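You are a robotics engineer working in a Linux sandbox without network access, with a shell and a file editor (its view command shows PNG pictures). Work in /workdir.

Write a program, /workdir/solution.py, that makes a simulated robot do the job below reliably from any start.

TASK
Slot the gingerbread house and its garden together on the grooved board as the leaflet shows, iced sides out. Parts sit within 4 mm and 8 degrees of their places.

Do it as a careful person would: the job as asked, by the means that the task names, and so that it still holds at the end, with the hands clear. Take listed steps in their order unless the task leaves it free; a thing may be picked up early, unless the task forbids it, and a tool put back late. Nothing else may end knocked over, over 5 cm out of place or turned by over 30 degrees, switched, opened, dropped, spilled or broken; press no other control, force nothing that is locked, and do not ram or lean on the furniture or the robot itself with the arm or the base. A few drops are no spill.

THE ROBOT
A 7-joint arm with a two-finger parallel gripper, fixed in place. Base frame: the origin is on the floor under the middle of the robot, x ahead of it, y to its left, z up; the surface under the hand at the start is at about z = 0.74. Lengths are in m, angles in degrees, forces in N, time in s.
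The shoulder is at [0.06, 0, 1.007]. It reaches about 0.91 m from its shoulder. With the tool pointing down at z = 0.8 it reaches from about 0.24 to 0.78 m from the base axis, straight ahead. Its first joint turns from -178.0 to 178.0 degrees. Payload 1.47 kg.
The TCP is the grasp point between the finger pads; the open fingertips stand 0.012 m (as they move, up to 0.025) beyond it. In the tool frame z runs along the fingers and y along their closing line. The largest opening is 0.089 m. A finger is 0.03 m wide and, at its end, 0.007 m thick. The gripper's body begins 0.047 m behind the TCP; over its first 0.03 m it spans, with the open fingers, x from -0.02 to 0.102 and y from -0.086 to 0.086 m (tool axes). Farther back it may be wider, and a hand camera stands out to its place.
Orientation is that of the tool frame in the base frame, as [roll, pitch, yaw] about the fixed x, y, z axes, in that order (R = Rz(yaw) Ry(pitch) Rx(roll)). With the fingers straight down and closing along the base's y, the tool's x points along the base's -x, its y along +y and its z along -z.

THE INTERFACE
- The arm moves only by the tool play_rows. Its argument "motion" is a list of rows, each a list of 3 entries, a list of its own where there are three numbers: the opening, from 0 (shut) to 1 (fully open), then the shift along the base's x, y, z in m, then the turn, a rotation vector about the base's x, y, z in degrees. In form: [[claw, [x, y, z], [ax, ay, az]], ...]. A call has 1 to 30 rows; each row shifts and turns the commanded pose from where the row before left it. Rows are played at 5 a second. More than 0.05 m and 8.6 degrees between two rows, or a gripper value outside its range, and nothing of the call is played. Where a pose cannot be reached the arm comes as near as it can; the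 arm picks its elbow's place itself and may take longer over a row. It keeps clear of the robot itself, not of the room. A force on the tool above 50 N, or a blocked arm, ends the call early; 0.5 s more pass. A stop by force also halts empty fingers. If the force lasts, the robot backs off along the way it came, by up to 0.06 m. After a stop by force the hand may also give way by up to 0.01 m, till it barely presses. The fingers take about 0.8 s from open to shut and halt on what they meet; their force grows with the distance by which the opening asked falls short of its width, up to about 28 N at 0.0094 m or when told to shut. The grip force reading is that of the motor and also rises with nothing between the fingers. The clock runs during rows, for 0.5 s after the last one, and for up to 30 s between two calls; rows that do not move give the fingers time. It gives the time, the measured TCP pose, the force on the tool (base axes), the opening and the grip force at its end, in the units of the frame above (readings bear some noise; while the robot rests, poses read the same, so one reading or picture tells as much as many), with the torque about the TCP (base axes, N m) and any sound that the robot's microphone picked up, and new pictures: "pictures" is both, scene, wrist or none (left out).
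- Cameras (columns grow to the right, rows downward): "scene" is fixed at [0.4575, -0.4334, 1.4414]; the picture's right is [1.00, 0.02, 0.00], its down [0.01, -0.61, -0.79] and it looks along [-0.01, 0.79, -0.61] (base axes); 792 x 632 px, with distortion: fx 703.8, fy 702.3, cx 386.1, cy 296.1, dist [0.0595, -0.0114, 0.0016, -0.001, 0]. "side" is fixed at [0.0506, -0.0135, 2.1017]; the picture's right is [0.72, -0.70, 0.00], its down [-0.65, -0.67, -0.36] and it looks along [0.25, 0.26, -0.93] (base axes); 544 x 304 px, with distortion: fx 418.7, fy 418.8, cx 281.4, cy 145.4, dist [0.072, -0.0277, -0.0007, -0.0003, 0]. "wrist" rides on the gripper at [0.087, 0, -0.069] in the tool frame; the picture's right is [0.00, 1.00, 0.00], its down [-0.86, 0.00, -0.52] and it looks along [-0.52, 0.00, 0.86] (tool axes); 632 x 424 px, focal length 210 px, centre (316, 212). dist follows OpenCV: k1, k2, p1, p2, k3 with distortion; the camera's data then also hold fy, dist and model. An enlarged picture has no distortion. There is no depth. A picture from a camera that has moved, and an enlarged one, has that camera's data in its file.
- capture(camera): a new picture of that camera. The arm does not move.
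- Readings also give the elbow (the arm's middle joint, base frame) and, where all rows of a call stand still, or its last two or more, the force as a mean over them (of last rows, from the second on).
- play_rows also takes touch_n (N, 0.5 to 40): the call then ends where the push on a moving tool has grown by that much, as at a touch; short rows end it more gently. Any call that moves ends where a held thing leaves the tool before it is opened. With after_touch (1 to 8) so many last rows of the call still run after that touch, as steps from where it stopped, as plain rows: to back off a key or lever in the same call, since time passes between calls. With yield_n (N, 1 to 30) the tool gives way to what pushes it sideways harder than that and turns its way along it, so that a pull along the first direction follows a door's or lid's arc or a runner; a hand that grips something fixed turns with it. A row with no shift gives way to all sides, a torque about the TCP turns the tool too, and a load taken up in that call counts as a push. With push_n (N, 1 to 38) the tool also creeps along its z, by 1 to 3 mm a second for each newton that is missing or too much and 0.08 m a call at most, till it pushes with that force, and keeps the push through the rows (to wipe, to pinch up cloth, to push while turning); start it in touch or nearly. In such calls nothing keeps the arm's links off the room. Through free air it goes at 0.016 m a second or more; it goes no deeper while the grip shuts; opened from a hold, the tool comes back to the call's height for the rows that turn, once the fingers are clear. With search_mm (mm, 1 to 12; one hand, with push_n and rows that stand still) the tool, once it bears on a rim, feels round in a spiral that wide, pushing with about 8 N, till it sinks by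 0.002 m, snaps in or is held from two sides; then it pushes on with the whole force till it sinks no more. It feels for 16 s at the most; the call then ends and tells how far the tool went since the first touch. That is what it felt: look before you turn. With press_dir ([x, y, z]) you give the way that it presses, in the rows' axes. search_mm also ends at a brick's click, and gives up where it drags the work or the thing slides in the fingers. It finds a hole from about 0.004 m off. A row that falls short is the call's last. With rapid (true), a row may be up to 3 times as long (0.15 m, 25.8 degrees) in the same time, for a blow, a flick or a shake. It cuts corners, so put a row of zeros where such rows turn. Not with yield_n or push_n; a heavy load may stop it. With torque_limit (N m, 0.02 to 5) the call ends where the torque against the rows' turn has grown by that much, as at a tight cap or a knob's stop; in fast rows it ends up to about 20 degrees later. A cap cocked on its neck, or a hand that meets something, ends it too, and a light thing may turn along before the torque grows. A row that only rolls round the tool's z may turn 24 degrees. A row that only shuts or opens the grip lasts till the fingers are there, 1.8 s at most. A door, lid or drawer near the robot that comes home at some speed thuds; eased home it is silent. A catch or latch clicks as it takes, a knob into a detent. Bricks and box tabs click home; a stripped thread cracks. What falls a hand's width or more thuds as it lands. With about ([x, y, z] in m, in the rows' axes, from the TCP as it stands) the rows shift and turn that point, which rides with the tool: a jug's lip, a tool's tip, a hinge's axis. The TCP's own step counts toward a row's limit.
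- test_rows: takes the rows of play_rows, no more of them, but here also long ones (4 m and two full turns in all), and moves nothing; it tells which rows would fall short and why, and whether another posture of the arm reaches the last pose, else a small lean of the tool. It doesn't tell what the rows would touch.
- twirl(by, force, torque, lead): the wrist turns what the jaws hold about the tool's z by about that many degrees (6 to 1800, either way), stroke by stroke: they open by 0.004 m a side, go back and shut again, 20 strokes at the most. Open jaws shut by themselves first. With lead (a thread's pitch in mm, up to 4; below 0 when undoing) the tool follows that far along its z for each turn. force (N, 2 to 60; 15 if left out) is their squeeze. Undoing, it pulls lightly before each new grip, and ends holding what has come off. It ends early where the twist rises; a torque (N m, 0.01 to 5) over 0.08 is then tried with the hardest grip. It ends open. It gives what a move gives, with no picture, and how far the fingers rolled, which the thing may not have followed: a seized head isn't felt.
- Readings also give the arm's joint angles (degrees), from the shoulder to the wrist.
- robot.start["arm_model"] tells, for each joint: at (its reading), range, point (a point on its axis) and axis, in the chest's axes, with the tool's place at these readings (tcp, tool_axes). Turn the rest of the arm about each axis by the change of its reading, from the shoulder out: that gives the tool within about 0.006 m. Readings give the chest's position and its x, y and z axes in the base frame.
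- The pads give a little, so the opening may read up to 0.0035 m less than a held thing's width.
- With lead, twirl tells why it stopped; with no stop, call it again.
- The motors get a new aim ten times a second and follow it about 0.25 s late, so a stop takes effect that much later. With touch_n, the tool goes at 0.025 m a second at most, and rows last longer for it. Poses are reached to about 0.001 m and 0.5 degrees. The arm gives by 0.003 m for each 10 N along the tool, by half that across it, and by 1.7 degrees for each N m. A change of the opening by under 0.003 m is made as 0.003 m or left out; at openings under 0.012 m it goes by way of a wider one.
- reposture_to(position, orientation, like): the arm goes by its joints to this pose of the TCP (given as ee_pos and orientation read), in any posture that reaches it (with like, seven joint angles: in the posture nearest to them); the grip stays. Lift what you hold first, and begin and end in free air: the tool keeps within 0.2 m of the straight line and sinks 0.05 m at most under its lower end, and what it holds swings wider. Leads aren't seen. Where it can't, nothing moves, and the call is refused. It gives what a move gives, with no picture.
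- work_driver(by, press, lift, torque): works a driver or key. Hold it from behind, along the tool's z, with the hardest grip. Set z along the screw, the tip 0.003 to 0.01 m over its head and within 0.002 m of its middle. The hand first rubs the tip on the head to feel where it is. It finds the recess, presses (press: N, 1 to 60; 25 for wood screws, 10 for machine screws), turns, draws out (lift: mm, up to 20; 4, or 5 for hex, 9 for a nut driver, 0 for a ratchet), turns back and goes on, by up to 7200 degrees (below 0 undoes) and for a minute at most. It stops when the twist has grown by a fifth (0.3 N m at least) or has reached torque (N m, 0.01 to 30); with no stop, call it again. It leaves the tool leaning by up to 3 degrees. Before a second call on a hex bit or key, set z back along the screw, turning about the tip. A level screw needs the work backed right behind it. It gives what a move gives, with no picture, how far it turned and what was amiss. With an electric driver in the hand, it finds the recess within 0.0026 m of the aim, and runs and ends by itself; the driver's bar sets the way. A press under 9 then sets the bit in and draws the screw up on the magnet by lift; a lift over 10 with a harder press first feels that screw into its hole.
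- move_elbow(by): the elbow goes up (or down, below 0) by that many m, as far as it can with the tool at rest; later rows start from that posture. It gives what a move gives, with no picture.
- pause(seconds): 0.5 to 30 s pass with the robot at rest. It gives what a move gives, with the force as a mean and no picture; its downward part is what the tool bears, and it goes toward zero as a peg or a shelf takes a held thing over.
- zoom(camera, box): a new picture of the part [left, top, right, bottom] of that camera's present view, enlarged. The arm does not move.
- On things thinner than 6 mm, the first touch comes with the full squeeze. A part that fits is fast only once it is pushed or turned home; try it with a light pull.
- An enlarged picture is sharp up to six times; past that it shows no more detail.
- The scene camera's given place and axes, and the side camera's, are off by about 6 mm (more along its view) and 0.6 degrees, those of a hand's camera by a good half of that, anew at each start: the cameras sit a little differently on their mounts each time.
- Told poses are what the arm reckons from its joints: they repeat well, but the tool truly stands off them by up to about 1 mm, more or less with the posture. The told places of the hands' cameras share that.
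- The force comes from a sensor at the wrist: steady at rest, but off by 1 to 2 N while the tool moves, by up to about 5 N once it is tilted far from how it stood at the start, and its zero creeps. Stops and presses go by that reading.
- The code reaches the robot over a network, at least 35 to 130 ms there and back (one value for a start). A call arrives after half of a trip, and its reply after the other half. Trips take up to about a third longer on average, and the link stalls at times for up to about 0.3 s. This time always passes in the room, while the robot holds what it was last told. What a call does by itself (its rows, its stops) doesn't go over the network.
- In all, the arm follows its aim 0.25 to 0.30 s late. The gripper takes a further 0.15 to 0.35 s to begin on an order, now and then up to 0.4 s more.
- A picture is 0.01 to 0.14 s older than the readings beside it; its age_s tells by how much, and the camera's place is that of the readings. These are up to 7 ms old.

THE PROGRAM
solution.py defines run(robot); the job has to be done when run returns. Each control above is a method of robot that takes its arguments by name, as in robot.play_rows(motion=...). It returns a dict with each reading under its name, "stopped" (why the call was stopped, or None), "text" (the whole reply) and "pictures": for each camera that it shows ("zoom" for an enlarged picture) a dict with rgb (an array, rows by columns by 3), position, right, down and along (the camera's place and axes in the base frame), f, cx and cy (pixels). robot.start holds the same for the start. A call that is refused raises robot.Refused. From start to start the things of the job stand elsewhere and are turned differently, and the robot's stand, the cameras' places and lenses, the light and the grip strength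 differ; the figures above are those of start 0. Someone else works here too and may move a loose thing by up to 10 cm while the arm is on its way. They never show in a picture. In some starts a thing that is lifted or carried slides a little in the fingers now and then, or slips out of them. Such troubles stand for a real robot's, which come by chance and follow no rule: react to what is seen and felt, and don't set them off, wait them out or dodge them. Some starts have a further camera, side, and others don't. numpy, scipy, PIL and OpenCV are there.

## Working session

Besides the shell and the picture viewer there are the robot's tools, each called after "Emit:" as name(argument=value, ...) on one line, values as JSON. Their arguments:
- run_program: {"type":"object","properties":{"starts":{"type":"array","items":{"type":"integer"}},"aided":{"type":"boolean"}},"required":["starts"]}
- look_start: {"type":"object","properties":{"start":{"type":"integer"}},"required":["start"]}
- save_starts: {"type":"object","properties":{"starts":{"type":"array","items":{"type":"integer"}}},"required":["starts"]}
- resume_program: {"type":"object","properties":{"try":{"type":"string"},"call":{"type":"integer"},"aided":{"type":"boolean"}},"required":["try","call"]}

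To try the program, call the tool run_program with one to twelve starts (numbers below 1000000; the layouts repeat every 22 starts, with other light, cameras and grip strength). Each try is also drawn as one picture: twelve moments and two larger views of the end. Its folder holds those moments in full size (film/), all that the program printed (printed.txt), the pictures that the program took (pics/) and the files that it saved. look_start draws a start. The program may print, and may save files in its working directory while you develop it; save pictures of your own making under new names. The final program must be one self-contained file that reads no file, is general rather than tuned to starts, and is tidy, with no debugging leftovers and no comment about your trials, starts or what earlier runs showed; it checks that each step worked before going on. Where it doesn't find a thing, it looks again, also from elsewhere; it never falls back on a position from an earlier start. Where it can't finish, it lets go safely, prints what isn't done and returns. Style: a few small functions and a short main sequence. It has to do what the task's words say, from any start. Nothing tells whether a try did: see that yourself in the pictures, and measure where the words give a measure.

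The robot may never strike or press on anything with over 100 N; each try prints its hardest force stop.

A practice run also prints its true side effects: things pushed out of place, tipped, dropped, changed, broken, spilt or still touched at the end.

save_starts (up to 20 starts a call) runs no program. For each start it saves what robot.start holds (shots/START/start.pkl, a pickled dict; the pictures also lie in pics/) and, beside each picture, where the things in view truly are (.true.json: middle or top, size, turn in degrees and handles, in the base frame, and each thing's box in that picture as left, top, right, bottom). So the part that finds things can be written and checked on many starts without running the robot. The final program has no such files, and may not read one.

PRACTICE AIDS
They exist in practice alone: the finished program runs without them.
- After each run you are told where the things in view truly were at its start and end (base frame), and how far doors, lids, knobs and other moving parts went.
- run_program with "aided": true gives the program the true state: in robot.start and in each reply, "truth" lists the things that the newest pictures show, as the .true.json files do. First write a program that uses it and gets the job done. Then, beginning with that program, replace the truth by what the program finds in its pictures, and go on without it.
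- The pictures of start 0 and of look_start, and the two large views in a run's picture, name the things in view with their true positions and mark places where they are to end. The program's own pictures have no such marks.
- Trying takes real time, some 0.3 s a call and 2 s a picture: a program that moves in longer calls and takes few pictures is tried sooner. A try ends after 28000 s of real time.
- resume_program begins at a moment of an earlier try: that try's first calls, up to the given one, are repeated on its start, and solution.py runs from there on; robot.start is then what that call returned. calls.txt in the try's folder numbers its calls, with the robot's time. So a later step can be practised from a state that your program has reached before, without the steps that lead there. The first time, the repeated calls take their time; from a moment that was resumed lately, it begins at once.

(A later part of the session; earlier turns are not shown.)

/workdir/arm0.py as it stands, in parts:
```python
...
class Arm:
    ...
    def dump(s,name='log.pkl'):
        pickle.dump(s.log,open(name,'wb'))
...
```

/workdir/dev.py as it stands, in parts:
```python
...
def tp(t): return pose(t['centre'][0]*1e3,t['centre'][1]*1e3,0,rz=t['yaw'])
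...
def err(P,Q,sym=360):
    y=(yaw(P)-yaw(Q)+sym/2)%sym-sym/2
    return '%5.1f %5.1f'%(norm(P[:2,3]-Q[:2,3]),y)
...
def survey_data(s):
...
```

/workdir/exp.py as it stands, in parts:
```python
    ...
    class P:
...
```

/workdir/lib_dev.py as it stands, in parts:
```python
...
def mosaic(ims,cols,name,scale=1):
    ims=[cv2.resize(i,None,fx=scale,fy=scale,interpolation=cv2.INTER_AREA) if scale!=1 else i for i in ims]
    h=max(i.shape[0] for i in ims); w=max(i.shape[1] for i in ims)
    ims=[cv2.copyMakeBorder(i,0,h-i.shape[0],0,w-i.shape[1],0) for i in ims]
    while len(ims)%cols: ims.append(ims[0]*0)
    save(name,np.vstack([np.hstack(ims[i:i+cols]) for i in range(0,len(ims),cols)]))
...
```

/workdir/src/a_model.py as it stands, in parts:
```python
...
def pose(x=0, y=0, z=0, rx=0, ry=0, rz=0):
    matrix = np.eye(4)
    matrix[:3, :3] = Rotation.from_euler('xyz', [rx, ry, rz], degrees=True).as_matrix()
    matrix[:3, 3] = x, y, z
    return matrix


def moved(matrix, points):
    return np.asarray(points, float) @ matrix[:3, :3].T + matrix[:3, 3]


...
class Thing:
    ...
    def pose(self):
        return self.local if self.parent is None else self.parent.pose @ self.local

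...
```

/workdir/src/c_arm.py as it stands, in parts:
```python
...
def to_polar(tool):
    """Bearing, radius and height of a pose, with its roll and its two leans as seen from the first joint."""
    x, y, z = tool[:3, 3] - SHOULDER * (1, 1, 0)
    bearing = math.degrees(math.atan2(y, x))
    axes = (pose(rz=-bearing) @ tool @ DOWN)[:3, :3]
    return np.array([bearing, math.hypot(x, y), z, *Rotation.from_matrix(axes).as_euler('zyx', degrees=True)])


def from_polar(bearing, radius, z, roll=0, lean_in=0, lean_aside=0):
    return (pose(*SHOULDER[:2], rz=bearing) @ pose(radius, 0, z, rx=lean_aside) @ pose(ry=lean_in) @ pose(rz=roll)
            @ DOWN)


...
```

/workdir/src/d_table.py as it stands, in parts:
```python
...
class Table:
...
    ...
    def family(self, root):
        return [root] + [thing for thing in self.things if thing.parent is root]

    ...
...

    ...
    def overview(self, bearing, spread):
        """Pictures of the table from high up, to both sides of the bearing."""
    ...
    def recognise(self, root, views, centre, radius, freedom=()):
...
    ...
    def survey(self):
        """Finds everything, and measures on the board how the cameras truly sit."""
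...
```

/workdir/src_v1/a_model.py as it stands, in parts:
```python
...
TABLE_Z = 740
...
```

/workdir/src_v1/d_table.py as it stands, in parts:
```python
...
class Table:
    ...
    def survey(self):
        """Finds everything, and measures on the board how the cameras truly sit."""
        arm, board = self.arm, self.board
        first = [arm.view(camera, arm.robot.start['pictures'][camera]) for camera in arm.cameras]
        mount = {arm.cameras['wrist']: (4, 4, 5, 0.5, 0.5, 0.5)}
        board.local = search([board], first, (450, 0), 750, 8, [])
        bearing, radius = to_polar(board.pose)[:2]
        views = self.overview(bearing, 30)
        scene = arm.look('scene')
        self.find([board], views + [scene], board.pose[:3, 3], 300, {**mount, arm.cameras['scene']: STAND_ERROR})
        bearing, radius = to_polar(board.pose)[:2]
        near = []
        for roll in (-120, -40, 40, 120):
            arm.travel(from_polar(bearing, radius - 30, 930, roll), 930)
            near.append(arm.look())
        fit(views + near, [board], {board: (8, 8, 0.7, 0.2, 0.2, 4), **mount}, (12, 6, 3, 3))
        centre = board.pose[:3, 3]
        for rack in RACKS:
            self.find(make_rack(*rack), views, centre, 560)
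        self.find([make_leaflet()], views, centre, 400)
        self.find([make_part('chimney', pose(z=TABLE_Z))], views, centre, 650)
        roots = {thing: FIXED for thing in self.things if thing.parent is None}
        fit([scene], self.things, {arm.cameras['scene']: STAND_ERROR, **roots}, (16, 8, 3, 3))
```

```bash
    return np.hypot(z, np.hypot(x, y) - 76), np.degrees(np.arctan2(y, x))


def clearance(tool, opening, cloud):
    """The gap, up to 30, between the hand or the wrist joint and the nearest of the points, or the table."""
    boxes = hand_boxes(opening)
    points = moved(inv(tool), cloud)
    near = points[(np.abs(points - (25, 0, -140)) < (115, 116, 195)).all(1), None]
    gaps = norm(np.maximum(boxes[:, ::2] - near, near - boxes[:, 1::2]).clip(0), axis=2)
    lowest = np.minimum(boxes[:, ::2] * tool[2, :3], boxes[:, 1::2] * tool[2, :3]).sum(1).min() + tool[2, 3]
    roll = math.radians(posture(tool)[1])
    wrist = moved(tool, (-76 * math.cos(roll), -76 * math.sin(roll), -247))
    return min(gaps.min(initial=30), lowest - TABLE_Z, norm(cloud - wrist, axis=1).min(initial=wrist[2] - TABLE_Z) - 58)


'''+s[b:]
s=s.replace('''class Arm:''','''def crossing(start, end, height, pivot):
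    """A straight way from above one pose to above another, on which the hand never rolls past its stop."""
    a, b = to_polar(start), to_polar(end)
    count = math.ceil(max(norm((end - start)[:2, 3]) / 30, *np.abs(b - a)[3:] / (7, 5, 5), 1))
    poses = []
    for t in np.linspace(0, 1, count + 1):
        bearing, radius = to_polar(shifted(start, (end - start)[:3, 3] * t))[:2]
        radius = max(radius, min(a[1], b[1], 450))
        poses.append(within_reach(from_polar(bearing, radius, height, *(a + (b - a) * t)[3:]), pivot))
    return poses


def rows_through(start, poses, opening):
    """The rows of a motion through the poses, rounded as the robot takes them, and the poses that they lead to."""
    rows, aims = [], [start]
    for goal in poses:
        shift, turn = (goal - aims[-1])[:3, 3].round(1), turn_between(aims[-1], goal).round(1)
        rows.append([round(opening / OPEN, 2), (shift / 1000).tolist(), turn.tolist()])
        aims.append(shifted(turned(aims[-1], turn, aims[-1][:3, 3]), shift))
    return rows, aims


class Arm:''')
s=s.replace("self.robot, self.opening, self.stopped = robot, OPEN, ''\n","self.robot, self.opening = robot, 30\n        self.load = None                # the width of what is held\n")
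s=s.replace("self.width, self.force = reading['width'] * 1000, np.array(reading['wrist_force'])","self.width, self.joints = reading['width'] * 1000, reading['joint angles']")
a=s.index("            rows, aims = [], [self.aim]"); b=s.index("    def move(self")
s=s[:a]+'''            rows, aims = rows_through(self.aim, poses[first:first + 30], self.opening)
            reading = self.robot.play_rows(motion=rows, **options)
            self.take(reading)
            self.aim, stopped = aims[-1], reading['stopped'] or ''
            if 'line' in stopped:
                passed = [p for a, b in zip(aims, aims[1:]) for p in line(a, b, 0.25)]
                self.aim = min(passed, key=lambda p: sum(apart(p, self.hand.pose)))
            elif stopped:
                self.aim = self.hand.pose
            if self.load and ('left the tool' in stopped or self.width < self.load - 3):
                self.load = None
                raise Mishap('it slipped out of the fingers')
            if stopped:
                return False
        return True

'''+s[b:]
s=s.replace('''        self.opening = opening
        if not''','''        self.opening = min(opening, OPEN)
        if not''')
a=s.index("    def glide(self"); b=s.index("    def view(self")
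s=s[:a]+'''    def glide(self, goal, pivot=(0, 0, TIP), step=10, **options):
        """A straight move, leaning where the reach needs it."""
        return self.through([within_reach(stop, pivot) for stop in line(self.aim, goal, step)], **options)

    def through(self, stops, **options):
        return self.follow([p for a, b in zip([self.aim] + stops, stops) for p in line(a, b, 45)], **options)

    def route(self, start, goal, height, pivot=(0, 0, TIP)):
        """Up to the height, across, and down to the goal."""
        height = max(height, start[2, 3], goal[2, 3])
        up, down = ([within_reach(stop, pivot) for stop in line(end, raised(end, height - end[2, 3]), 30)]
                    for end in (start, goal))
        return up + crossing(start, goal, height, pivot)[1:-1] + down[::-1] + [within_reach(goal, pivot)]

    def travel(self, goal, height, pivot=(0, 0, TIP)):
        if not self.through(self.route(self.aim, goal, height, pivot)):
            raise Mishap('the hand was stopped on its way')
        self.aim = shifted(self.aim, (self.hand.pose - self.aim)[:3, 3] / 4)      # keeps the reckoning from drifting

    def can_go(self, first, second):
        """Whether the arm can get to one pose and from there to another."""
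        stops = [self.route(a, b, max(a[2, 3], b[2, 3]) + 60) for a, b in ((self.aim, first), (first, second))]
        poses = [way[int(i)] for way in stops for i in np.linspace(0, len(way) - 1, 15)]
        return 'would fall short' not in self.robot.test_rows(motion=rows_through(self.aim, poses, self.opening)[0])

    def untwist(self):
        """Brings the arm back to its usual posture, should a tilted move have flipped the wrist."""
        if abs(self.joints[4]) > 80 or self.joints[5] < -20:
            bearing, _, _, roll = to_polar(self.aim)[:4]
            angles = Rotation.from_matrix(self.aim[:3, :3]).as_euler('xyz', degrees=True)
            self.take(self.robot.reposture_to(position=(self.aim[:3, 3] / 1000).tolist(), orientation=angles.tolist(),
                                              like=[bearing, 0, 0, 110, 0, 50, -roll]))
            self.aim = self.hand.pose

'''+s[b:]
open('src/c_arm.py','w').write(s)
E
cat > src/d_table.py <<'E'
# ---------------------------------------------------------------- what stands where

FIXED = (0, 0, 0, 0, 0, 0)
STAND_ERROR = (6, 6, 10, 0.6, 0.6, 0.6)


class Table:
    """The things found so far, the outline of the table's top, and the places where it is bare."""

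    def __init__(self, arm):
        self.arm, self.things = arm, []
        self.board = make_board()
        self.outline = self.bare = self.walls = np.zeros((0, 3))

    def family(self, root):
        return [root] + [thing for thing in self.things if thing.parent is root]

    def others(self, *left_out):
        return [thing for thing in self.things if thing not in left_out]

    def cloud(self, near, *left_out, radius=330):
        points = np.vstack([self.walls] + [moved(thing.pose, thing.cloud) for thing in self.others(*left_out)])
        return points[norm(points[:, :2] - near[:2, 3], axis=1) < radius]

    def top(self):
        return max([TABLE_Z + 140] + [moved(thing.pose, thing.cloud)[:, 2].max()
                                      for thing in self.things if thing.name != 'leaflet'])

    def overview(self, bearing, spread):
        """Pictures of the table from high up, to both sides of the bearing."""
        side = 1 if to_polar(self.arm.aim)[0] > bearing else -1
        views = []
        for offset in (side * spread, 0, -side * spread):
            self.arm.travel(from_polar(bearing + offset, 450, 1050, lean_in=-40), 1050)
            self.arm.untwist()
            views.append(self.arm.look())
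        return views

    def look_round(self, point, span=None, spread=130):
        """Pictures of a point from four sides; with a span, enlarged ones."""
        bearing, radius = to_polar(pose(*point))[:2]
        height = self.top() + 90
        cloud = self.cloud(pose(*point), radius=600)
        views = []
        for aside, out in ((spread, 0), (0, 0.7 * spread), (-spread, 0), (0, -0.7 * spread)):
            for inward in (110, 160, 210, 260):
                eye = from_polar(bearing + math.degrees(aside / radius) * (1.4 - inward / 275),
                                 np.clip(radius + out - inward, 330, 620), height, lean_in=-18 + out / 7)
                if clearance(eye, self.arm.opening, cloud) > 29:
                    break
            self.arm.travel(eye, height)
            self.arm.untwist()
            views.append(self.arm.look_closely('wrist', point, span) if span else self.arm.look())
        return views

    def recognise(self, root, views, centre, radius, freedom=()):
        """Searches the pictures for a thing that stands on the table. Tells whether its outline is truly there."""
        family, before = self.family(root), root.local
        passed_over = self.others(*family)
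        small = root.name == 'chimney'
        for _ in range(3 if small else 1):
            root.local = search(family, views, centre, radius, min(5 if small else 8, radius / 25), passed_over)
            met = fit(views, self.things, {root: (8, 8, 0, 0, 0, 20 if small else 6), **dict(freedom)},
                      (8, 5, 3) if small else (14, 7, 4, 3))
            if np.median(list(met.values())) > 0.5:
                return True
            passed_over.append(Thing('decoy', root.solids, root.pose))
        root.local = before
        return False

    def find(self, family, views, centre, radius, freedom=()):
        """Adds a thing, looking again from other places until it is found."""
        self.things = self.others(*family) + family
        for spread in (15, 45, 60, None):
            if self.recognise(family[0], views, centre, radius, freedom):
                return
            if spread:
                views = self.overview(to_polar(pose(*centre))[0], spread)
        raise Trouble(f'the {family[0].name} was not found')

    def map_top(self, views):
        """Finds where the table's top is bare, and takes there to be walls at its far edges."""
        grid = level_grid(self.board.pose[:3, 3], 900, 10)
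        clear = [1 - view.covered(self.things).astype(np.float32) for view in views]
        bare = survey_map(views, [view.maps['table'] * (1 - view.maps['white']) for view in views], clear, grid, TABLE_Z)
        bare = cv2.morphologyEx((bare > 0.6).astype(np.uint8), cv2.MORPH_OPEN, np.ones((5, 5), np.uint8))
        things = np.vstack([moved(thing.pose, thing.cloud) for thing in self.things])[:, :2]
        _, patches = cv2.connectedComponents(bare)
        near = cKDTree(things).query(grid[..., :2], distance_upper_bound=60)[0] < 60
        bare *= np.isin(patches, patches[near])
        margins = 10 * cv2.distanceTransform(bare, cv2.DIST_L2, 5)
        self.bare = np.dstack([grid[..., :2], margins])[::3, ::3].reshape(-1, 3)
        corners = np.vstack([grid[bare > 0, :2], things]).astype(np.float32)
        self.outline = cv2.approxPolyDP(cv2.convexHull(corners), 15, True)[:, 0]
        self.walls = np.array([(*foot, z) for a, b in zip(self.outline, np.roll(self.outline, -1, 0))
                               if a[0] * b[1] > a[1] * b[0] for foot in np.linspace(a, b, int(norm(b - a) / 25) + 2)
                               for z in range(TABLE_Z, 1300, 25)])

    def survey(self):
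        """Finds everything, and measures on the board how the cameras truly sit."""
        arm, board = self.arm, self.board
        first = [arm.view(camera, arm.robot.start['pictures'][camera]) for camera in arm.cameras]
        mount = {arm.cameras['wrist']: (4, 4, 5, 0.5, 0.5, 0.5)}
        board.local = search([board], first, (450, 0), 750, 8, [])
        views = self.overview(to_polar(board.pose)[0], 30)
        scene = arm.look('scene')
        self.find([board], views + [scene], board.pose[:3, 3], 300, {**mount, arm.cameras['scene']: STAND_ERROR})
        bearing, radius = to_polar(board.pose)[:2]
        near = []
        for roll in (-120, -40, 40, 120):
            arm.travel(from_polar(bearing, radius - 30, 930, roll), 930)
            near.append(arm.look())
        fit(views + near, [board], {board: (8, 8, 0.7, 0.2, 0.2, 4), **mount}, (12, 6, 3, 3))
        centre = board.pose[:3, 3]
        for rack in RACKS:
            self.find(make_rack(*rack), views, centre, 560)
        self.find([make_leaflet()], views, centre, 400)
        self.find([make_part('chimney', pose(z=TABLE_Z))], views + near, centre, 650)
        roots = {thing: FIXED for thing in self.things if thing.parent is None}
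        fit([scene], self.things, {arm.cameras['scene']: STAND_ERROR, **roots}, (16, 8, 3, 3))
        self.map_top(views + near)

    def measure(self, thing, views, *supports):
        """Fits a thing, and what it stands in, to pictures. Gives the share of its outline that was met."""
        before = {member: member.local for member in (*supports, thing)}
        best = (0.3, before)
        for reaches in ((3, 3), (12, 6, 3)):
            met = fit(views, self.things, {member: member.slack for member in before}, reaches)
            if met[thing] > best[0] * 1.15:
                best = (met[thing], {member: member.local for member in before})
            for member in before:
                member.local = before[member]
        for member in before:
            member.local = best[1][member]
        return best[0]

    def track(self, thing):
        """Measures a thing from where the hand is. If it is gone, finds it anew and returns False."""
        views = [self.arm.look()]
        supports = [thing.parent] if thing.parent is not None and thing.parent is not self.board else []
        if self.measure(thing, views, *supports) > 0.45:
            return True
        root = thing.parent or thing
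        if root.slack == FLAT and root is not self.board and (not supports or self.measure(root, views) < 0.45):
            if self.recognise(root, views, root.pose[:3, 3], 130):
                return False
        if thing.grooves:
            self.find(self.family(root), self.overview(to_polar(root.pose)[0], 20), root.pose[:3, 3], 200)
        else:
            self.locate(thing)
        return False

    def locate(self, part):
        """Finds a part that is not where it should be, whichever way it lies."""
        last = part.pose
        known = [thing for thing in self.others(part) if not thing.grooves]
        part.slack = LOOSE
        for centre, spread in ((moved(last, part.middle), 130), (self.board.pose[:3, 3], 280)):
            for place in itertools.islice(sightings(self.look_round(centre, None, spread), known, centre, self.outline), 3):
                views = self.look_round(place, 150 + 2 * part.middle[2])
                if self.identify(part, views, known, place):
                    return
        part.hand_over(None, last)
        raise Trouble(f'the {part.name} was not found again')

    def identify(self, part, views, known, place):
        """Finds how a part lies near a place. Tells whether it is truly there."""
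        tried, best = [], (0.45, None)
        part.parent = None
        for guess in tumble(part, views, known, place):
            if len(tried) < 8 and all(max(apart(guess, other)) > 12 for other in tried):
                tried.append(guess)
                part.local = guess
                met = fit(views, self.things, {part: (6, 6, 6, 6, 6, 6)}, (16, 8, 4))[part]
                if met > best[0]:
                    best = (met, part.local)
        if best[1] is None:
            return False
        part.local = best[1]
        if part.kind in ('gable', 'wall', 'roof'):
            iced, front = shows_icing(part, views, known)
            part.local = part.local @ pose(rz=180 * (iced != front))
        return True


E
cat > src/e_plan.py <<'E'
# ---------------------------------------------------------------- grips, and where they can lead

Grip = collections.namedtuple('Grip', 'cost tool width opening edgewise')       # tool: its pose in the part's frame
Spot = collections.namedtuple('Spot', 'parent local depth')                     # depth: how far a part goes in there
GROOVE = 12                             # the depth of a spot between rails
STAND = 14                              # a roof's lean when it is stood in the hooks
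PINCHES = {                             # across which axis, its width and middle there, where the pads may begin
    'gable': (0, 75.6, 0, [87.5]), 'wall': (2, 78, 39, [-60, -35, -10, 20, 45]),
    'roof': (2, 85, 42.5, [-60, -35, -10, 20, 45]), 'short tree': (0, 52, 0, [26]), 'tall tree': (0, 52, 0, [26]),
    'fence': (0, 64, 0, [17]), 'dog': (0, 60, 2, [37])}


def roof_pose(side, lean):
    """A roof in the board's frame with its foot in the hooks of one side, leaning inward."""
    up_slope = THICK * math.sin(math.radians(45 - lean)) / math.sqrt(2)
    corner = pose(0, up_slope - HOOK[0], HOOK[1] + up_slope)
    return HOUSE @ pose(rz=90 * side) @ corner @ pose(rx=-lean) @ pose(y=-THICK / 2)


STEPS = (('window gable', HOUSE @ pose(y=42, rz=180), GROOVE),        # part, its place, how deep it goes in
         ('door gable', HOUSE @ pose(y=-42), GROOVE),
         ('wall', HOUSE @ pose(x=-42, rz=-90), 100),
         ('wall', HOUSE @ pose(x=42, rz=90), 100),
         ('roof', roof_pose(-1, 45), 10),
         ('roof', roof_pose(1, 45), 10),
         ('chimney', HOUSE @ pose(y=25, z=131.4), 10),
         ('short tree', pose(98, 45), GROOVE),
         ('tall tree', pose(98, 45, rz=90), 67),
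         ('fence', pose(-105, -80), GROOVE),
         ('fence', pose(15, -80), GROOVE),
         ('dog', pose(100, -50), GROOVE))


def alike(part):
    """The turns that leave a part looking as it did."""
    if part.kind == 'roof':
        return [np.eye(4), pose(z=85, ry=180)]
    return [np.eye(4)] + [pose(rz=180)] * (part.kind not in ('gable', 'wall', 'dog'))


def leant(matrix, lean):
    """A pose leant toward -y within the play of a groove."""
    return matrix @ pose(z=6.5, rx=lean) @ pose(z=-6.5 + abs(lean) / 16)


def face_grips(kind):
    """Grips on a part's faces, from all round its rim."""
    for heading, tilt in itertools.product((0, 90) if kind == 'chimney' else (0,), range(-180, 180, 10)):
        solid = moved(pose(rz=-heading), make_part(kind, np.eye(4)).solids['brown'][0])
        outline = solid[0, :, ::2] if heading == 0 else [(-12, 0), (12, 0), (12, 42), (-12, 42)]
        width = np.ptp(solid[..., 1])
        face = skin(prism(outline, 0, 1), 2, rim=False)
        face = face[face[:, 1] == 0]
        axes = pose(ry=tilt) @ DOWN
        x, _, z = moved(inv(axes), face).T
        slides = np.arange(0, 45, 2)[:, None] * (axes[2] if abs(tilt) <= 50 else (0, 0, -1, 0))
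        for shift in range(-140, 141, 5 if abs(tilt) <= 50 else 10):
            under = np.abs(x - slides[:, :1] - shift) < 16
            for overlap in (19, 23, 28, 34, 41, 48) * under[0].any().item():
                tip = z[under[0]].min() + overlap
                held = under & (z - slides[:, 2:3] < tip)
                reserve = 2 * (held.sum(1) > 30).sum()                 # how far the part may slide and still be held
                if held[0].sum() > 80:
                    lever = (face[held[0]].mean(0) - face.mean(0)) @ pose(ry=round(tilt / 101) * 90)[:3, 0]
                    cost = (lever / 15) ** 2 + (200 / held[0].sum()) ** 2 + (45 / reserve) ** 2
                    yield Grip(cost, pose(rz=heading) @ axes @ pose(shift, 0, tip - TIP), width, width + 20, False)


def edge_grips(kind):
    """Grips on two edges of a part that lies flat, with the fingertips as deep as its lower face."""
    axis, width, middle, places = PINCHES[kind]
    pad = np.array([(x, 0, tip_at(width) - z) for x in range(-15, 16) for z in range(20)])
    for side, pitch, place in itertools.product((1, -1), range(-60, 61, 5), places):
        frame = shifted(np.eye(4), np.eye(3)[axis] * middle)
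        frame[:3, 0], frame[:3, 2] = np.eye(3)[2 - axis], (0, side, 0)
        frame[:3, 1] = np.cross(frame[:3, 2], frame[:3, 0])
        x, _, z = moved(pose(ry=pitch), pad).T
        tool = frame @ pose(place - x[z > z.max() - THICK].min(), 0, THICK / 2 - z.max(), ry=pitch)
        opening = width + 3 if kind == 'gable' else min(width + 12, OPEN)          # a gable's slots leave little room
        yield Grip(40 + axis * (place / 30) ** 2 / 2, tool, width, opening, True)


@functools.cache
def grips(kind):
    found = [*face_grips(kind), *(edge_grips(kind) if kind in PINCHES else ())]
    return found + [grip._replace(tool=grip.tool @ pose(rz=180)) for grip in found]


def awkwardness(tools):
    stretch, roll = posture(raised(tools, 12))
    tilt = np.degrees(np.arccos(-tools[..., 2, 2].clip(-1, 1)))
    cost = (tilt / 28) ** 2 + ((stretch - 600).clip(0) / 20) ** 2 + ((np.abs(roll) - 130).clip(0) / 15) ** 2
    return np.where((tilt < 66) & (170 + 2 * tilt < stretch) & (stretch < STRETCH) & (np.abs(roll) < 160), cost, np.inf)


def crowding(tool, opening, cloud):
    gap = clearance(tool, opening, cloud)
    return math.inf if gap < 3 else max(0, 10 - gap) ** 2 / 8


def pose_of(spot):
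    return spot.local if spot.parent is None else spot.parent.pose @ spot.local


def moves(table, part, at, spots):
    """Yields the ways to bring a part from a pose to one of the spots, best first: grip, tool pose there, spot."""
    leans = (0, 8, -8) if at[2, 2] > 0.98 and part.kind != 'chimney' else (0,)
    picks = [(grip._replace(cost=grip.cost + abs(lean) / 2, opening=grip.opening + abs(lean) * grip.tool[2, 3] / 29), frame)
             for lean in leans for frame in [leant(at, lean)] for grip in grips(part.kind)
             if frame[2, :3] @ grip.tool[:3, 2] < -0.4 and not (grip.edgewise and abs(frame[2, 1]) < 0.75)]
    tools = np.array([grip.tool for grip, _ in picks]).reshape(-1, 4, 4)
    starts = np.array([frame for _, frame in picks]).reshape(-1, 4, 4) @ tools
    ends = np.array([pose_of(spot) for spot in spots]).reshape(-1, 1, 4, 4) @ tools
    costs = [grip.cost for grip, _ in picks] + awkwardness(starts) + awkwardness(ends)
    around = functools.cache(lambda j: table.cloud(pose_of(spots[j]), part))
    here = table.cloud(at, part)

    @functools.cache
    def at_start(i):
        grip = picks[i][0]
        if grip.edgewise:
            return crowding(raised(starts[i], 5), grip.opening, here)
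        return crowding(starts[i], grip.opening, np.vstack([here, moved(at, part.cloud)]))

    queue = sorted((costs[j, i], False, j, i) for j, i in np.argwhere(costs < math.inf))
    while queue:
        cost, checked, j, i = heapq.heappop(queue)
        grip = picks[i][0]
        if checked:
            yield grip, starts[i], spots[j]
            continue
        cost += at_start(i)
        for height in (5 * grip.edgewise, 35):
            if cost < math.inf:
                cost += crowding(raised(ends[j, i], height), min(grip.opening, grip.width + 12), around(j))
        if cost < math.inf:
            heapq.heappush(queue, (cost, True, j, i))


def entries(table, part, place, depth):
    """The spots at which a part may be set down to end at its place."""
    if part.kind == 'roof':
        place = roof_pose(np.sign(place[0, 3] - HOUSE[0, 3]), STAND)
    if part.kind == 'fence':
        place = leant(place, 4)                 # away from the eaves
    return [Spot(table.board, place @ turn, depth) for turn in alike(part)]


def vacant(table, part, spots):
    room = {parent: cKDTree(table.cloud(table.board.pose, part, parent, radius=2000))
            for parent in {spot.parent for spot in spots}}
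    return [spot for spot in spots if room[spot.parent].query(moved(pose_of(spot), part.cloud[::3]))[0].min() > 10]


def stands(table, part, turns):
    """Spots in free grooves, for a part that is turned in its plane by one of these angles."""
    spots = []
    for thing, turn in itertools.product(table.things, turns):
        corners = moved(pose(ry=turn), part.solids['brown'][0][0])
        foot = corners[corners[:, 2] < corners[:, 2].min() + 5]
        standing = pose(-foot[:, 0].mean(), 0, -foot[:, 2].min(), ry=turn)
        spots += [Spot(thing, leant(groove @ pose(rz=heading), lean) @ standing, GROOVE)
                  for groove, room in thing.grooves if np.ptp(foot[:, 0]) < 2 * room
                  for heading in (0, 180) for lean in (-5, 5)]
    return vacant(table, part, spots)


def beds(table, part, turns):
    """Spots on the bare table, for a part that is turned about its x by one of these angles."""
    reach = norm(part.cloud - part.middle, axis=1).max()
    places = table.bare[table.bare[:, 2] > reach + 10, :2]
    places = places[np.argsort(np.abs(norm(places, axis=1) - 560))]
    chosen = []
    for place in places:
        if len(chosen) < 10 and all(norm(place - other) > 70 for other in chosen):
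            chosen.append(place)
    spots = []
    for place, turn, heading in itertools.product(chosen, turns, range(0, 360, 30)):
        lying = pose(rx=turn, rz=heading) @ pose(*-part.middle)
        spots.append(Spot(None, shifted(lying, (*place, TABLE_Z - moved(lying, part.cloud)[:, 2].min())), 0))
    return vacant(table, part, spots)


def stages(table, part, place, depth):
    """Yields groups of spots, from the part's place back to those that only bring it a step nearer."""
    yield entries(table, part, place, depth)
    yield beds(table, part, [0]) if part.kind == 'chimney' else stands(table, part, [0] + [180] * (part.kind == 'roof'))
    if part.kind in ('wall', 'roof'):
        yield stands(table, part, (90, -90))
    yield beds(table, part, (90, -90))


def plan(table, part, place, depth):
    """The best move to the part's place, or else to a spot from which it can be gripped better."""
    nearer = []
    for spots in stages(table, part, place, depth):
        tried = []
        for grip, start, spot in itertools.islice(moves(table, part, part.pose, spots), 300):
            if sum(spot is other for other in tried) >= (1 if nearer else 6):
                continue
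            tried.append(spot)
            if (not nearer or any(next(moves(table, part, pose_of(spot), group), None) for group in nearer)) \
                    and table.arm.can_go(start, pose_of(spot) @ grip.tool):
                return grip, start, spot
        nearer.append(spots)
    raise Trouble(f'there is no way to take the {part.name} and bring it to its place')


E
rm src/e_job.py; cat > src/f_job.py <<'E'
# ---------------------------------------------------------------- taking and placing

def take(table, part, place, depth):
    """Grips the part and lifts it out of its groove. Gives the grip, and the spot that it suits."""
    arm = table.arm
    for _ in range(5):
        grip, start, spot = plan(table, part, place, depth)
        seen_at, arm.opening = part.pose, min(grip.opening, OPEN)
        up = np.cross(start[:3, 1], np.cross((0, 0, 1), start[:3, 1]))          # square to the closing line
        up /= norm(up)
        arm.travel(shifted(start, 55 * up), table.top() + 55)
        if not table.track(part) or max(apart(seen_at, part.pose)) > 6:
            continue
        start = part.pose @ inv(seen_at) @ start
        if reach_for(arm, grip, start, up):
            arm.set_jaws(grip.width - 1 if part.kind == 'chimney' else 0)       # the chimney dents in a full grip
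            if grip.width - 4 < arm.width < grip.width + 2:
                slack = inv(arm.hand.pose) @ start
                part.parent, part.local = arm.hand, shifted(inv(grip.tool), slack[:3, 3] * (1, 0, 1))
                arm.load = arm.width
                arm.move(shifted(arm.aim, 14 * up), step=4)
                return grip, spot
            arm.set_jaws(grip.opening)
        arm.glide(shifted(start, 55 * up))
    raise Mishap('it could not be gripped')


def reach_for(arm, grip, start, up):
    """Brings the open fingers round a part. Tells whether nothing was in their way."""
    if not grip.edgewise:
        return arm.glide(start, step=5, touch_n=4)
    growth = start[:3, 2] * (tip_at(grip.width) - tip_at(arm.width))            # the fingers lengthen as they shut
    arm.glide(shifted(start, 11 * up + growth), step=5)
    arm.glide(shifted(start, -2.5 * up + growth), step=0.7, touch_n=3, settle=0)
    short = (arm.hand.pose - start)[:3, 3] @ up - growth @ up
    arm.move(shifted(arm.hand.pose, 0.4 * up - growth))
    return short < 3


def carry(table, part, grip, spot):
    """Brings the held part over a spot, no higher than the things on the way ask for, and measures it there."""
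    arm = table.arm
    for _ in range(4):
        seen_at = pose_of(spot)
        above = raised(seen_at @ inv(part.local), spot.depth + 30)
        pivot = moved(part.local, part.middle * grip.edgewise)
        cloud = table.cloud(above, part, radius=900)
        things = cKDTree(cloud)
        for height in np.arange(max(arm.aim[2, 3], above[2, 3]), 1100, 15):
            way = crossing(arm.aim, above, height, pivot)
            points = np.vstack([moved(tool @ part.local, part.cloud[::4]) for tool in way])
            if (points[:, 2].min() > TABLE_Z + 30 and things.query(points, distance_upper_bound=22)[0].min() > 22
                    and all(clearance(tool, arm.width, cloud) > 20 for tool in way)):
                break
        arm.travel(above, height, pivot)
        if grip.edgewise:                       # a part may swing between pads that hold only its edges
            tool = arm.hand.pose
            met = fit([arm.look()], table.things, {arm.hand: (2, 0, 2, 0, 5, 0)}, (14, 7, 3))[part]
            held, arm.hand.local = part.pose, tool
            if met > 0.5:
                part.hand_over(arm.hand, held)
        if spot.parent is None or table.track(spot.parent) and max(apart(seen_at, pose_of(spot))) < 6:
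            return
    raise Mishap('its place could not be measured')


def seat(arm, part, spot):
    """Lowers the part by touch until it is home, trying again a little aside where it catches."""
    home = pose_of(spot)
    goal, pivot = home @ inv(part.local), part.local[:3, 3]
    arm.glide(raised(goal, spot.depth + 25), pivot, step=4, settle=0)
    for aside in (0, 0), (0, 1.5), (0, -1.5), (2, 0), (-2, 0), (0, 0):
        target = shifted(goal, home[:3, :2] @ aside * (1, 1, 0))
        arm.move(raised(target, arm.aim[2, 3] - goal[2, 3]), settle=0)
        touched = not arm.glide(raised(target, -3), pivot, step=2, touch_n=4, settle=0)
        short = arm.hand.pose[2, 3] - goal[2, 3]
        if short < 2.5 or short < 28 and spot.depth != GROOVE:
            break
        arm.move(raised(arm.aim, 2), step=2)
    if short > 28:
        raise Mishap('it did not go in')
    part.hand_over(arm.hand, home)              # it may have slid in the fingers
    arm.load = None


def lay_roof(arm, roof, home):
    """Lets a roof that stands in the hooks lean on the inner finger, and draws that finger to the ridge."""
    arm.set_jaws(22)
    arm.move(raised(arm.aim, max(0, TIP - 20 - moved(roof.local, roof.cloud)[:, 2].min())), step=4)
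    tips = moved(arm.aim, [(x, y, TIP) for x in (-16, 16) for y in (-11, 11)])
    tips = moved(inv(home @ pose(y=THICK / 2, rx=45)), tips)
    inner = tips[tips[:, 1] > tips[:, 1].mean()]
    tip = inner[inner[:, 2].argmin()]
    arm.move(shifted(arm.aim, (home @ pose(rx=45))[:3, 1:3] @ (np.array([55, 62]) - tip[1:])), step=3)


def in_place(table, part, place):
    home = table.board.pose @ place
    return part.parent is not table.arm.hand and any(
        norm(moved(home, part.middle) - moved(part.pose, part.middle)) < 3.5 and apart(home @ turn, part.pose)[1] < 6
        for turn in alike(part))


def shift_part(table, part, place, depth):
    """Moves the part to its place, or a step nearer to that, and looks whether it stays there."""
    arm = table.arm
    grip, spot = take(table, part, place, depth)
    carry(table, part, grip, spot)
    seat(arm, part, spot)
    rest = pose_of(spot)
    if part.kind == 'roof' and spot.parent is table.board and spot.depth != GROOVE:
        rest = table.board.pose @ place
        lay_roof(arm, part, rest)
    else:
        arm.set_jaws(min(grip.opening, grip.width + 12))
    part.hand_over(spot.parent, rest)
    part.slack = LOOSE
    arm.glide(raised(arm.aim, 55), step=5)
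    if table.measure(part, table.look_round(moved(rest, part.middle), spread=110)) < 0.45:
        table.locate(part)


def let_go(table):
    """Sets down by touch whatever is still held, and lifts the open hand clear."""
    arm = table.arm
    if arm.load:
        arm.load = None
        arm.glide(raised(arm.aim, TABLE_Z - arm.aim[2, 3]), step=5, touch_n=4)
        arm.set_jaws(arm.width + 14)
    for thing in table.family(arm.hand)[1:]:
        thing.hand_over(None, thing.pose)
    arm.glide(raised(arm.aim, 60))
    arm.opening = 30


def build(table, part, place, depth):
    """Brings one part to its place, fetching it back if it falls on the way."""
    for _ in range(10):
        try:
            shift_part(table, part, place, depth)
        except Mishap as mishap:
            print(f'Looking for the {part.name}: {mishap}.')
            let_go(table)
            table.locate(part)
        if in_place(table, part, place):
            return part.hand_over(table.board, table.board.pose @ place)
    raise Trouble(f'the {part.name} would not stay at its place')


def run(robot):
    table = Table(Arm(robot))
    todo = list(STEPS)
    try:
        table.survey()
        spare = sorted(table.things, key=lambda thing: to_polar(thing.pose)[1])
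        while todo:
            name, place, depth = todo[0]
            part = next(thing for thing in spare if thing.name == name)
            spare.remove(part)
            build(table, part, place, depth)
            todo.pop(0)
    except (Trouble, Mishap, robot.Refused) as trouble:
        print(f'Stopped: {trouble}. Not in place: {", ".join(step[0] for step in todo)}.')
        let_go(table)
E
cat t_survey.py
```

```text
from dev import *
for s in map(int,sys.argv[1:]):
    arm,V,tr=survey_data(s); t0=time.time()
    q=V['survey']+V['scene']+V['cal']
    arm.travel=lambda *a:None; arm.look=lambda c='wrist':q.pop(0)
    l0=arm.cameras['wrist'].local; s0=arm.cameras['scene'].local
    t=Table(arm); t.survey()
    g=lambda n:[tp(t) for t in tr if n in t['name']]
    n={x.name:x for x in t.things}
    d=inv(l0)@arm.cameras['wrist'].local; e=inv(s0)@arm.cameras['scene'].local
    print(s,*[k[:4]+err(n[k].pose@pose(y=96.5*(k=='leaflet')),g(k)[0],180 if k=='chimney' else 360) for k in ('board','window gable','door gable','leaflet','chimney')],np.round(d[:3,3],1),np.round(e[:3,3],1),np.round(turn_between(np.eye(4),e),1),
      '%.2f'%np.mean(list(fit(V['scene'],t.things,{x:FIXED for x in t.things[:1]}|{arm.cameras['scene']:(.1,)*6},(3,)).values())),'%.1fs'%(time.time()-t0),flush=True)
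```

```bash
cd /workdir && cat > t_survey.py <<'E'
from dev import *
def surveyed(s):
    arm,V,tr=survey_data(s)
    q=V['survey']+V['scene']+V['cal']
    arm.travel=lambda *a:None; arm.look=lambda c='wrist':q.pop(0); arm.untwist=lambda:None; arm.can_go=lambda *a:True
    t=Table(arm); t.survey(); return t,tr
if __name__=='__main__':
  ims=[]
  for s in map(int,sys.argv[1:]):
    t0=time.time(); t,tr=surveyed(s)
    g=lambda n:[tp(t) for t in tr if n in t['name']]
    n={x.name:x for x in t.things}
    print(s,*[k[:4]+err(n[k].pose@pose(y=96.5*(k=='leaflet')),g(k)[0],180 if k=='chimney' else 360) for k in ('board','window gable','door gable','leaflet','chimney')],len(t.outline),'%.1fs'%(time.time()-t0),flush=True)
    pickle.dump(([(x.name,x.local) for x in t.things],t.outline,t.bare,t.walls),open(f'/tmp/table{s}.pkl','wb'))
    im=np.zeros((300,260,3),np.uint8); P=lambda p:(int((p[0]+300)/6),int((1100-p[1])/6))
    for p in t.bare:
        if p[2]>0: cv2.circle(im,P(p),2,(60,90,160) if p[2]<105 else (0,255,0),-1)
    for x in t.things:
        for p in moved(x.pose,x.cloud[::5]): cv2.circle(im,P(p),0,(220,200,160))
    for p in t.walls: cv2.circle(im,P(p),1,(255,0,0))
    cv2.circle(im,P((60,0)),8,(255,255,255)); ims.append(im)
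  mosaic(ims,6,'v')
E
python t_survey.py 0 1 2 3 4 5 6 7 8 9 10
```

```text
0 boar  0.7  -0.2 wind  0.2  -0.2 door  0.6  -0.4 leaf  3.4  -0.1 chim  1.1  -0.7 10 6.9sTraceback (most recent call last):
  File "/workdir/t_survey.py", line 10, in <module>
    t0=time.time(); t,tr=surveyed(s)
                         ~~~~~~~~^^^
  File "/workdir/t_survey.py", line 6, in surveyed
    t=Table(arm); t.survey(); return t,tr
                  ~~~~~~~~^^
  File "<string>", line 786, in survey
  File "<string>", line 746, in find
  File "<string>", line 704, in overview
  File "/workdir/t_survey.py", line 5, in <lambda>
    arm.travel=lambda *a:None; arm.look=lambda c='wrist':q.pop(0); arm.untwist=lambda:None; arm.can_go=lambda *a:True
                                                         ~~~~~^^^
IndexError: pop from empty list
```

```bash
cd /workdir && python - <<'E'
s=open('src/d_table.py').read()
s=s.replace('''    def overview(self, bearing, spread):''','''    def overview(self, bearing, spread, radius=450):''')
s=s.replace("from_polar(bearing + offset, 450, 1050, lean_in=-40)","from_polar(bearing + offset, radius, 1050, lean_in=5 - radius / 10)")
s=s.replace('''        for spread in (15, 45, 60, None):
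            if self.recognise(family[0], views, centre, radius, freedom):
                return
            if spread:
                views = self.overview(to_polar(pose(*centre))[0], spread)
''','''        for elsewhere in ((45, 330), (15, 450), (65, 400), None):
            if self.recognise(family[0], views, centre, radius, freedom):
                return
            if elsewhere:
                views = self.overview(to_polar(pose(*centre))[0], *elsewhere)
''')
s=s.replace("pose(z=TABLE_Z))], views + near, centre, 650)","pose(z=TABLE_Z))], views, centre, 650)")
open('src/d_table.py','w').write(s)
E
python t_survey.py 0 1 2 3 4 5 6 7 8 9 10
```

```text
0 boar  0.7  -0.2 wind  0.2  -0.2 door  0.6  -0.4 leaf  3.4  -0.1 chim  1.1   0.1 10 6.6s
1 boar  0.3  -0.3 wind  0.1   0.1 door  0.7  -0.5 leaf  3.6   0.4 chim  0.3  -0.2 10 6.6s
2 boar  1.5  -0.3 wind  1.0  -0.2 door  1.2  -0.7 leaf  3.7  -0.0 chim  0.7  -0.3 9 6.5s
3 boar  0.5  -0.2 wind  1.1  -0.1 door  0.5  -0.2 leaf  2.3   0.0 chim  1.3   0.5 9 6.3s
4 boar  0.5  -0.0 wind  0.7   0.5 door  0.7   0.3 leaf  2.4   0.3 chim  0.2  -0.0 10 6.1s
5 boar  0.9   0.1 wind  0.6   0.1 door  0.3   0.3 leaf  3.5  -0.4 chim  1.2   1.9 10 5.8s
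6 boar  0.6   0.1 wind  0.9   0.5 door  0.6  -0.6 leaf  2.7   0.0 chim  0.5   0.6 9 6.1s
7 boar  0.4   0.4 wind  1.0  -0.1 door  0.6   0.3 leaf  2.4   0.3 chim  1.1   0.4 5 6.7s
8 boar  0.9   0.1 wind  1.0   0.6 door  1.6  -0.6 leaf  1.7  -0.0 chim  1.2  -0.4 9 6.6s
9 boar  0.3   0.1 wind  0.3  -0.4 door  0.6   0.2 leaf  2.7  -0.4 chim  1.4  -0.4 5 6.6s
10 boar  1.3  -0.1 wind  1.9   0.3 door  0.8  -0.7 leaf  4.1  -0.4 chim  1.5   1.4 8 6.5s
```

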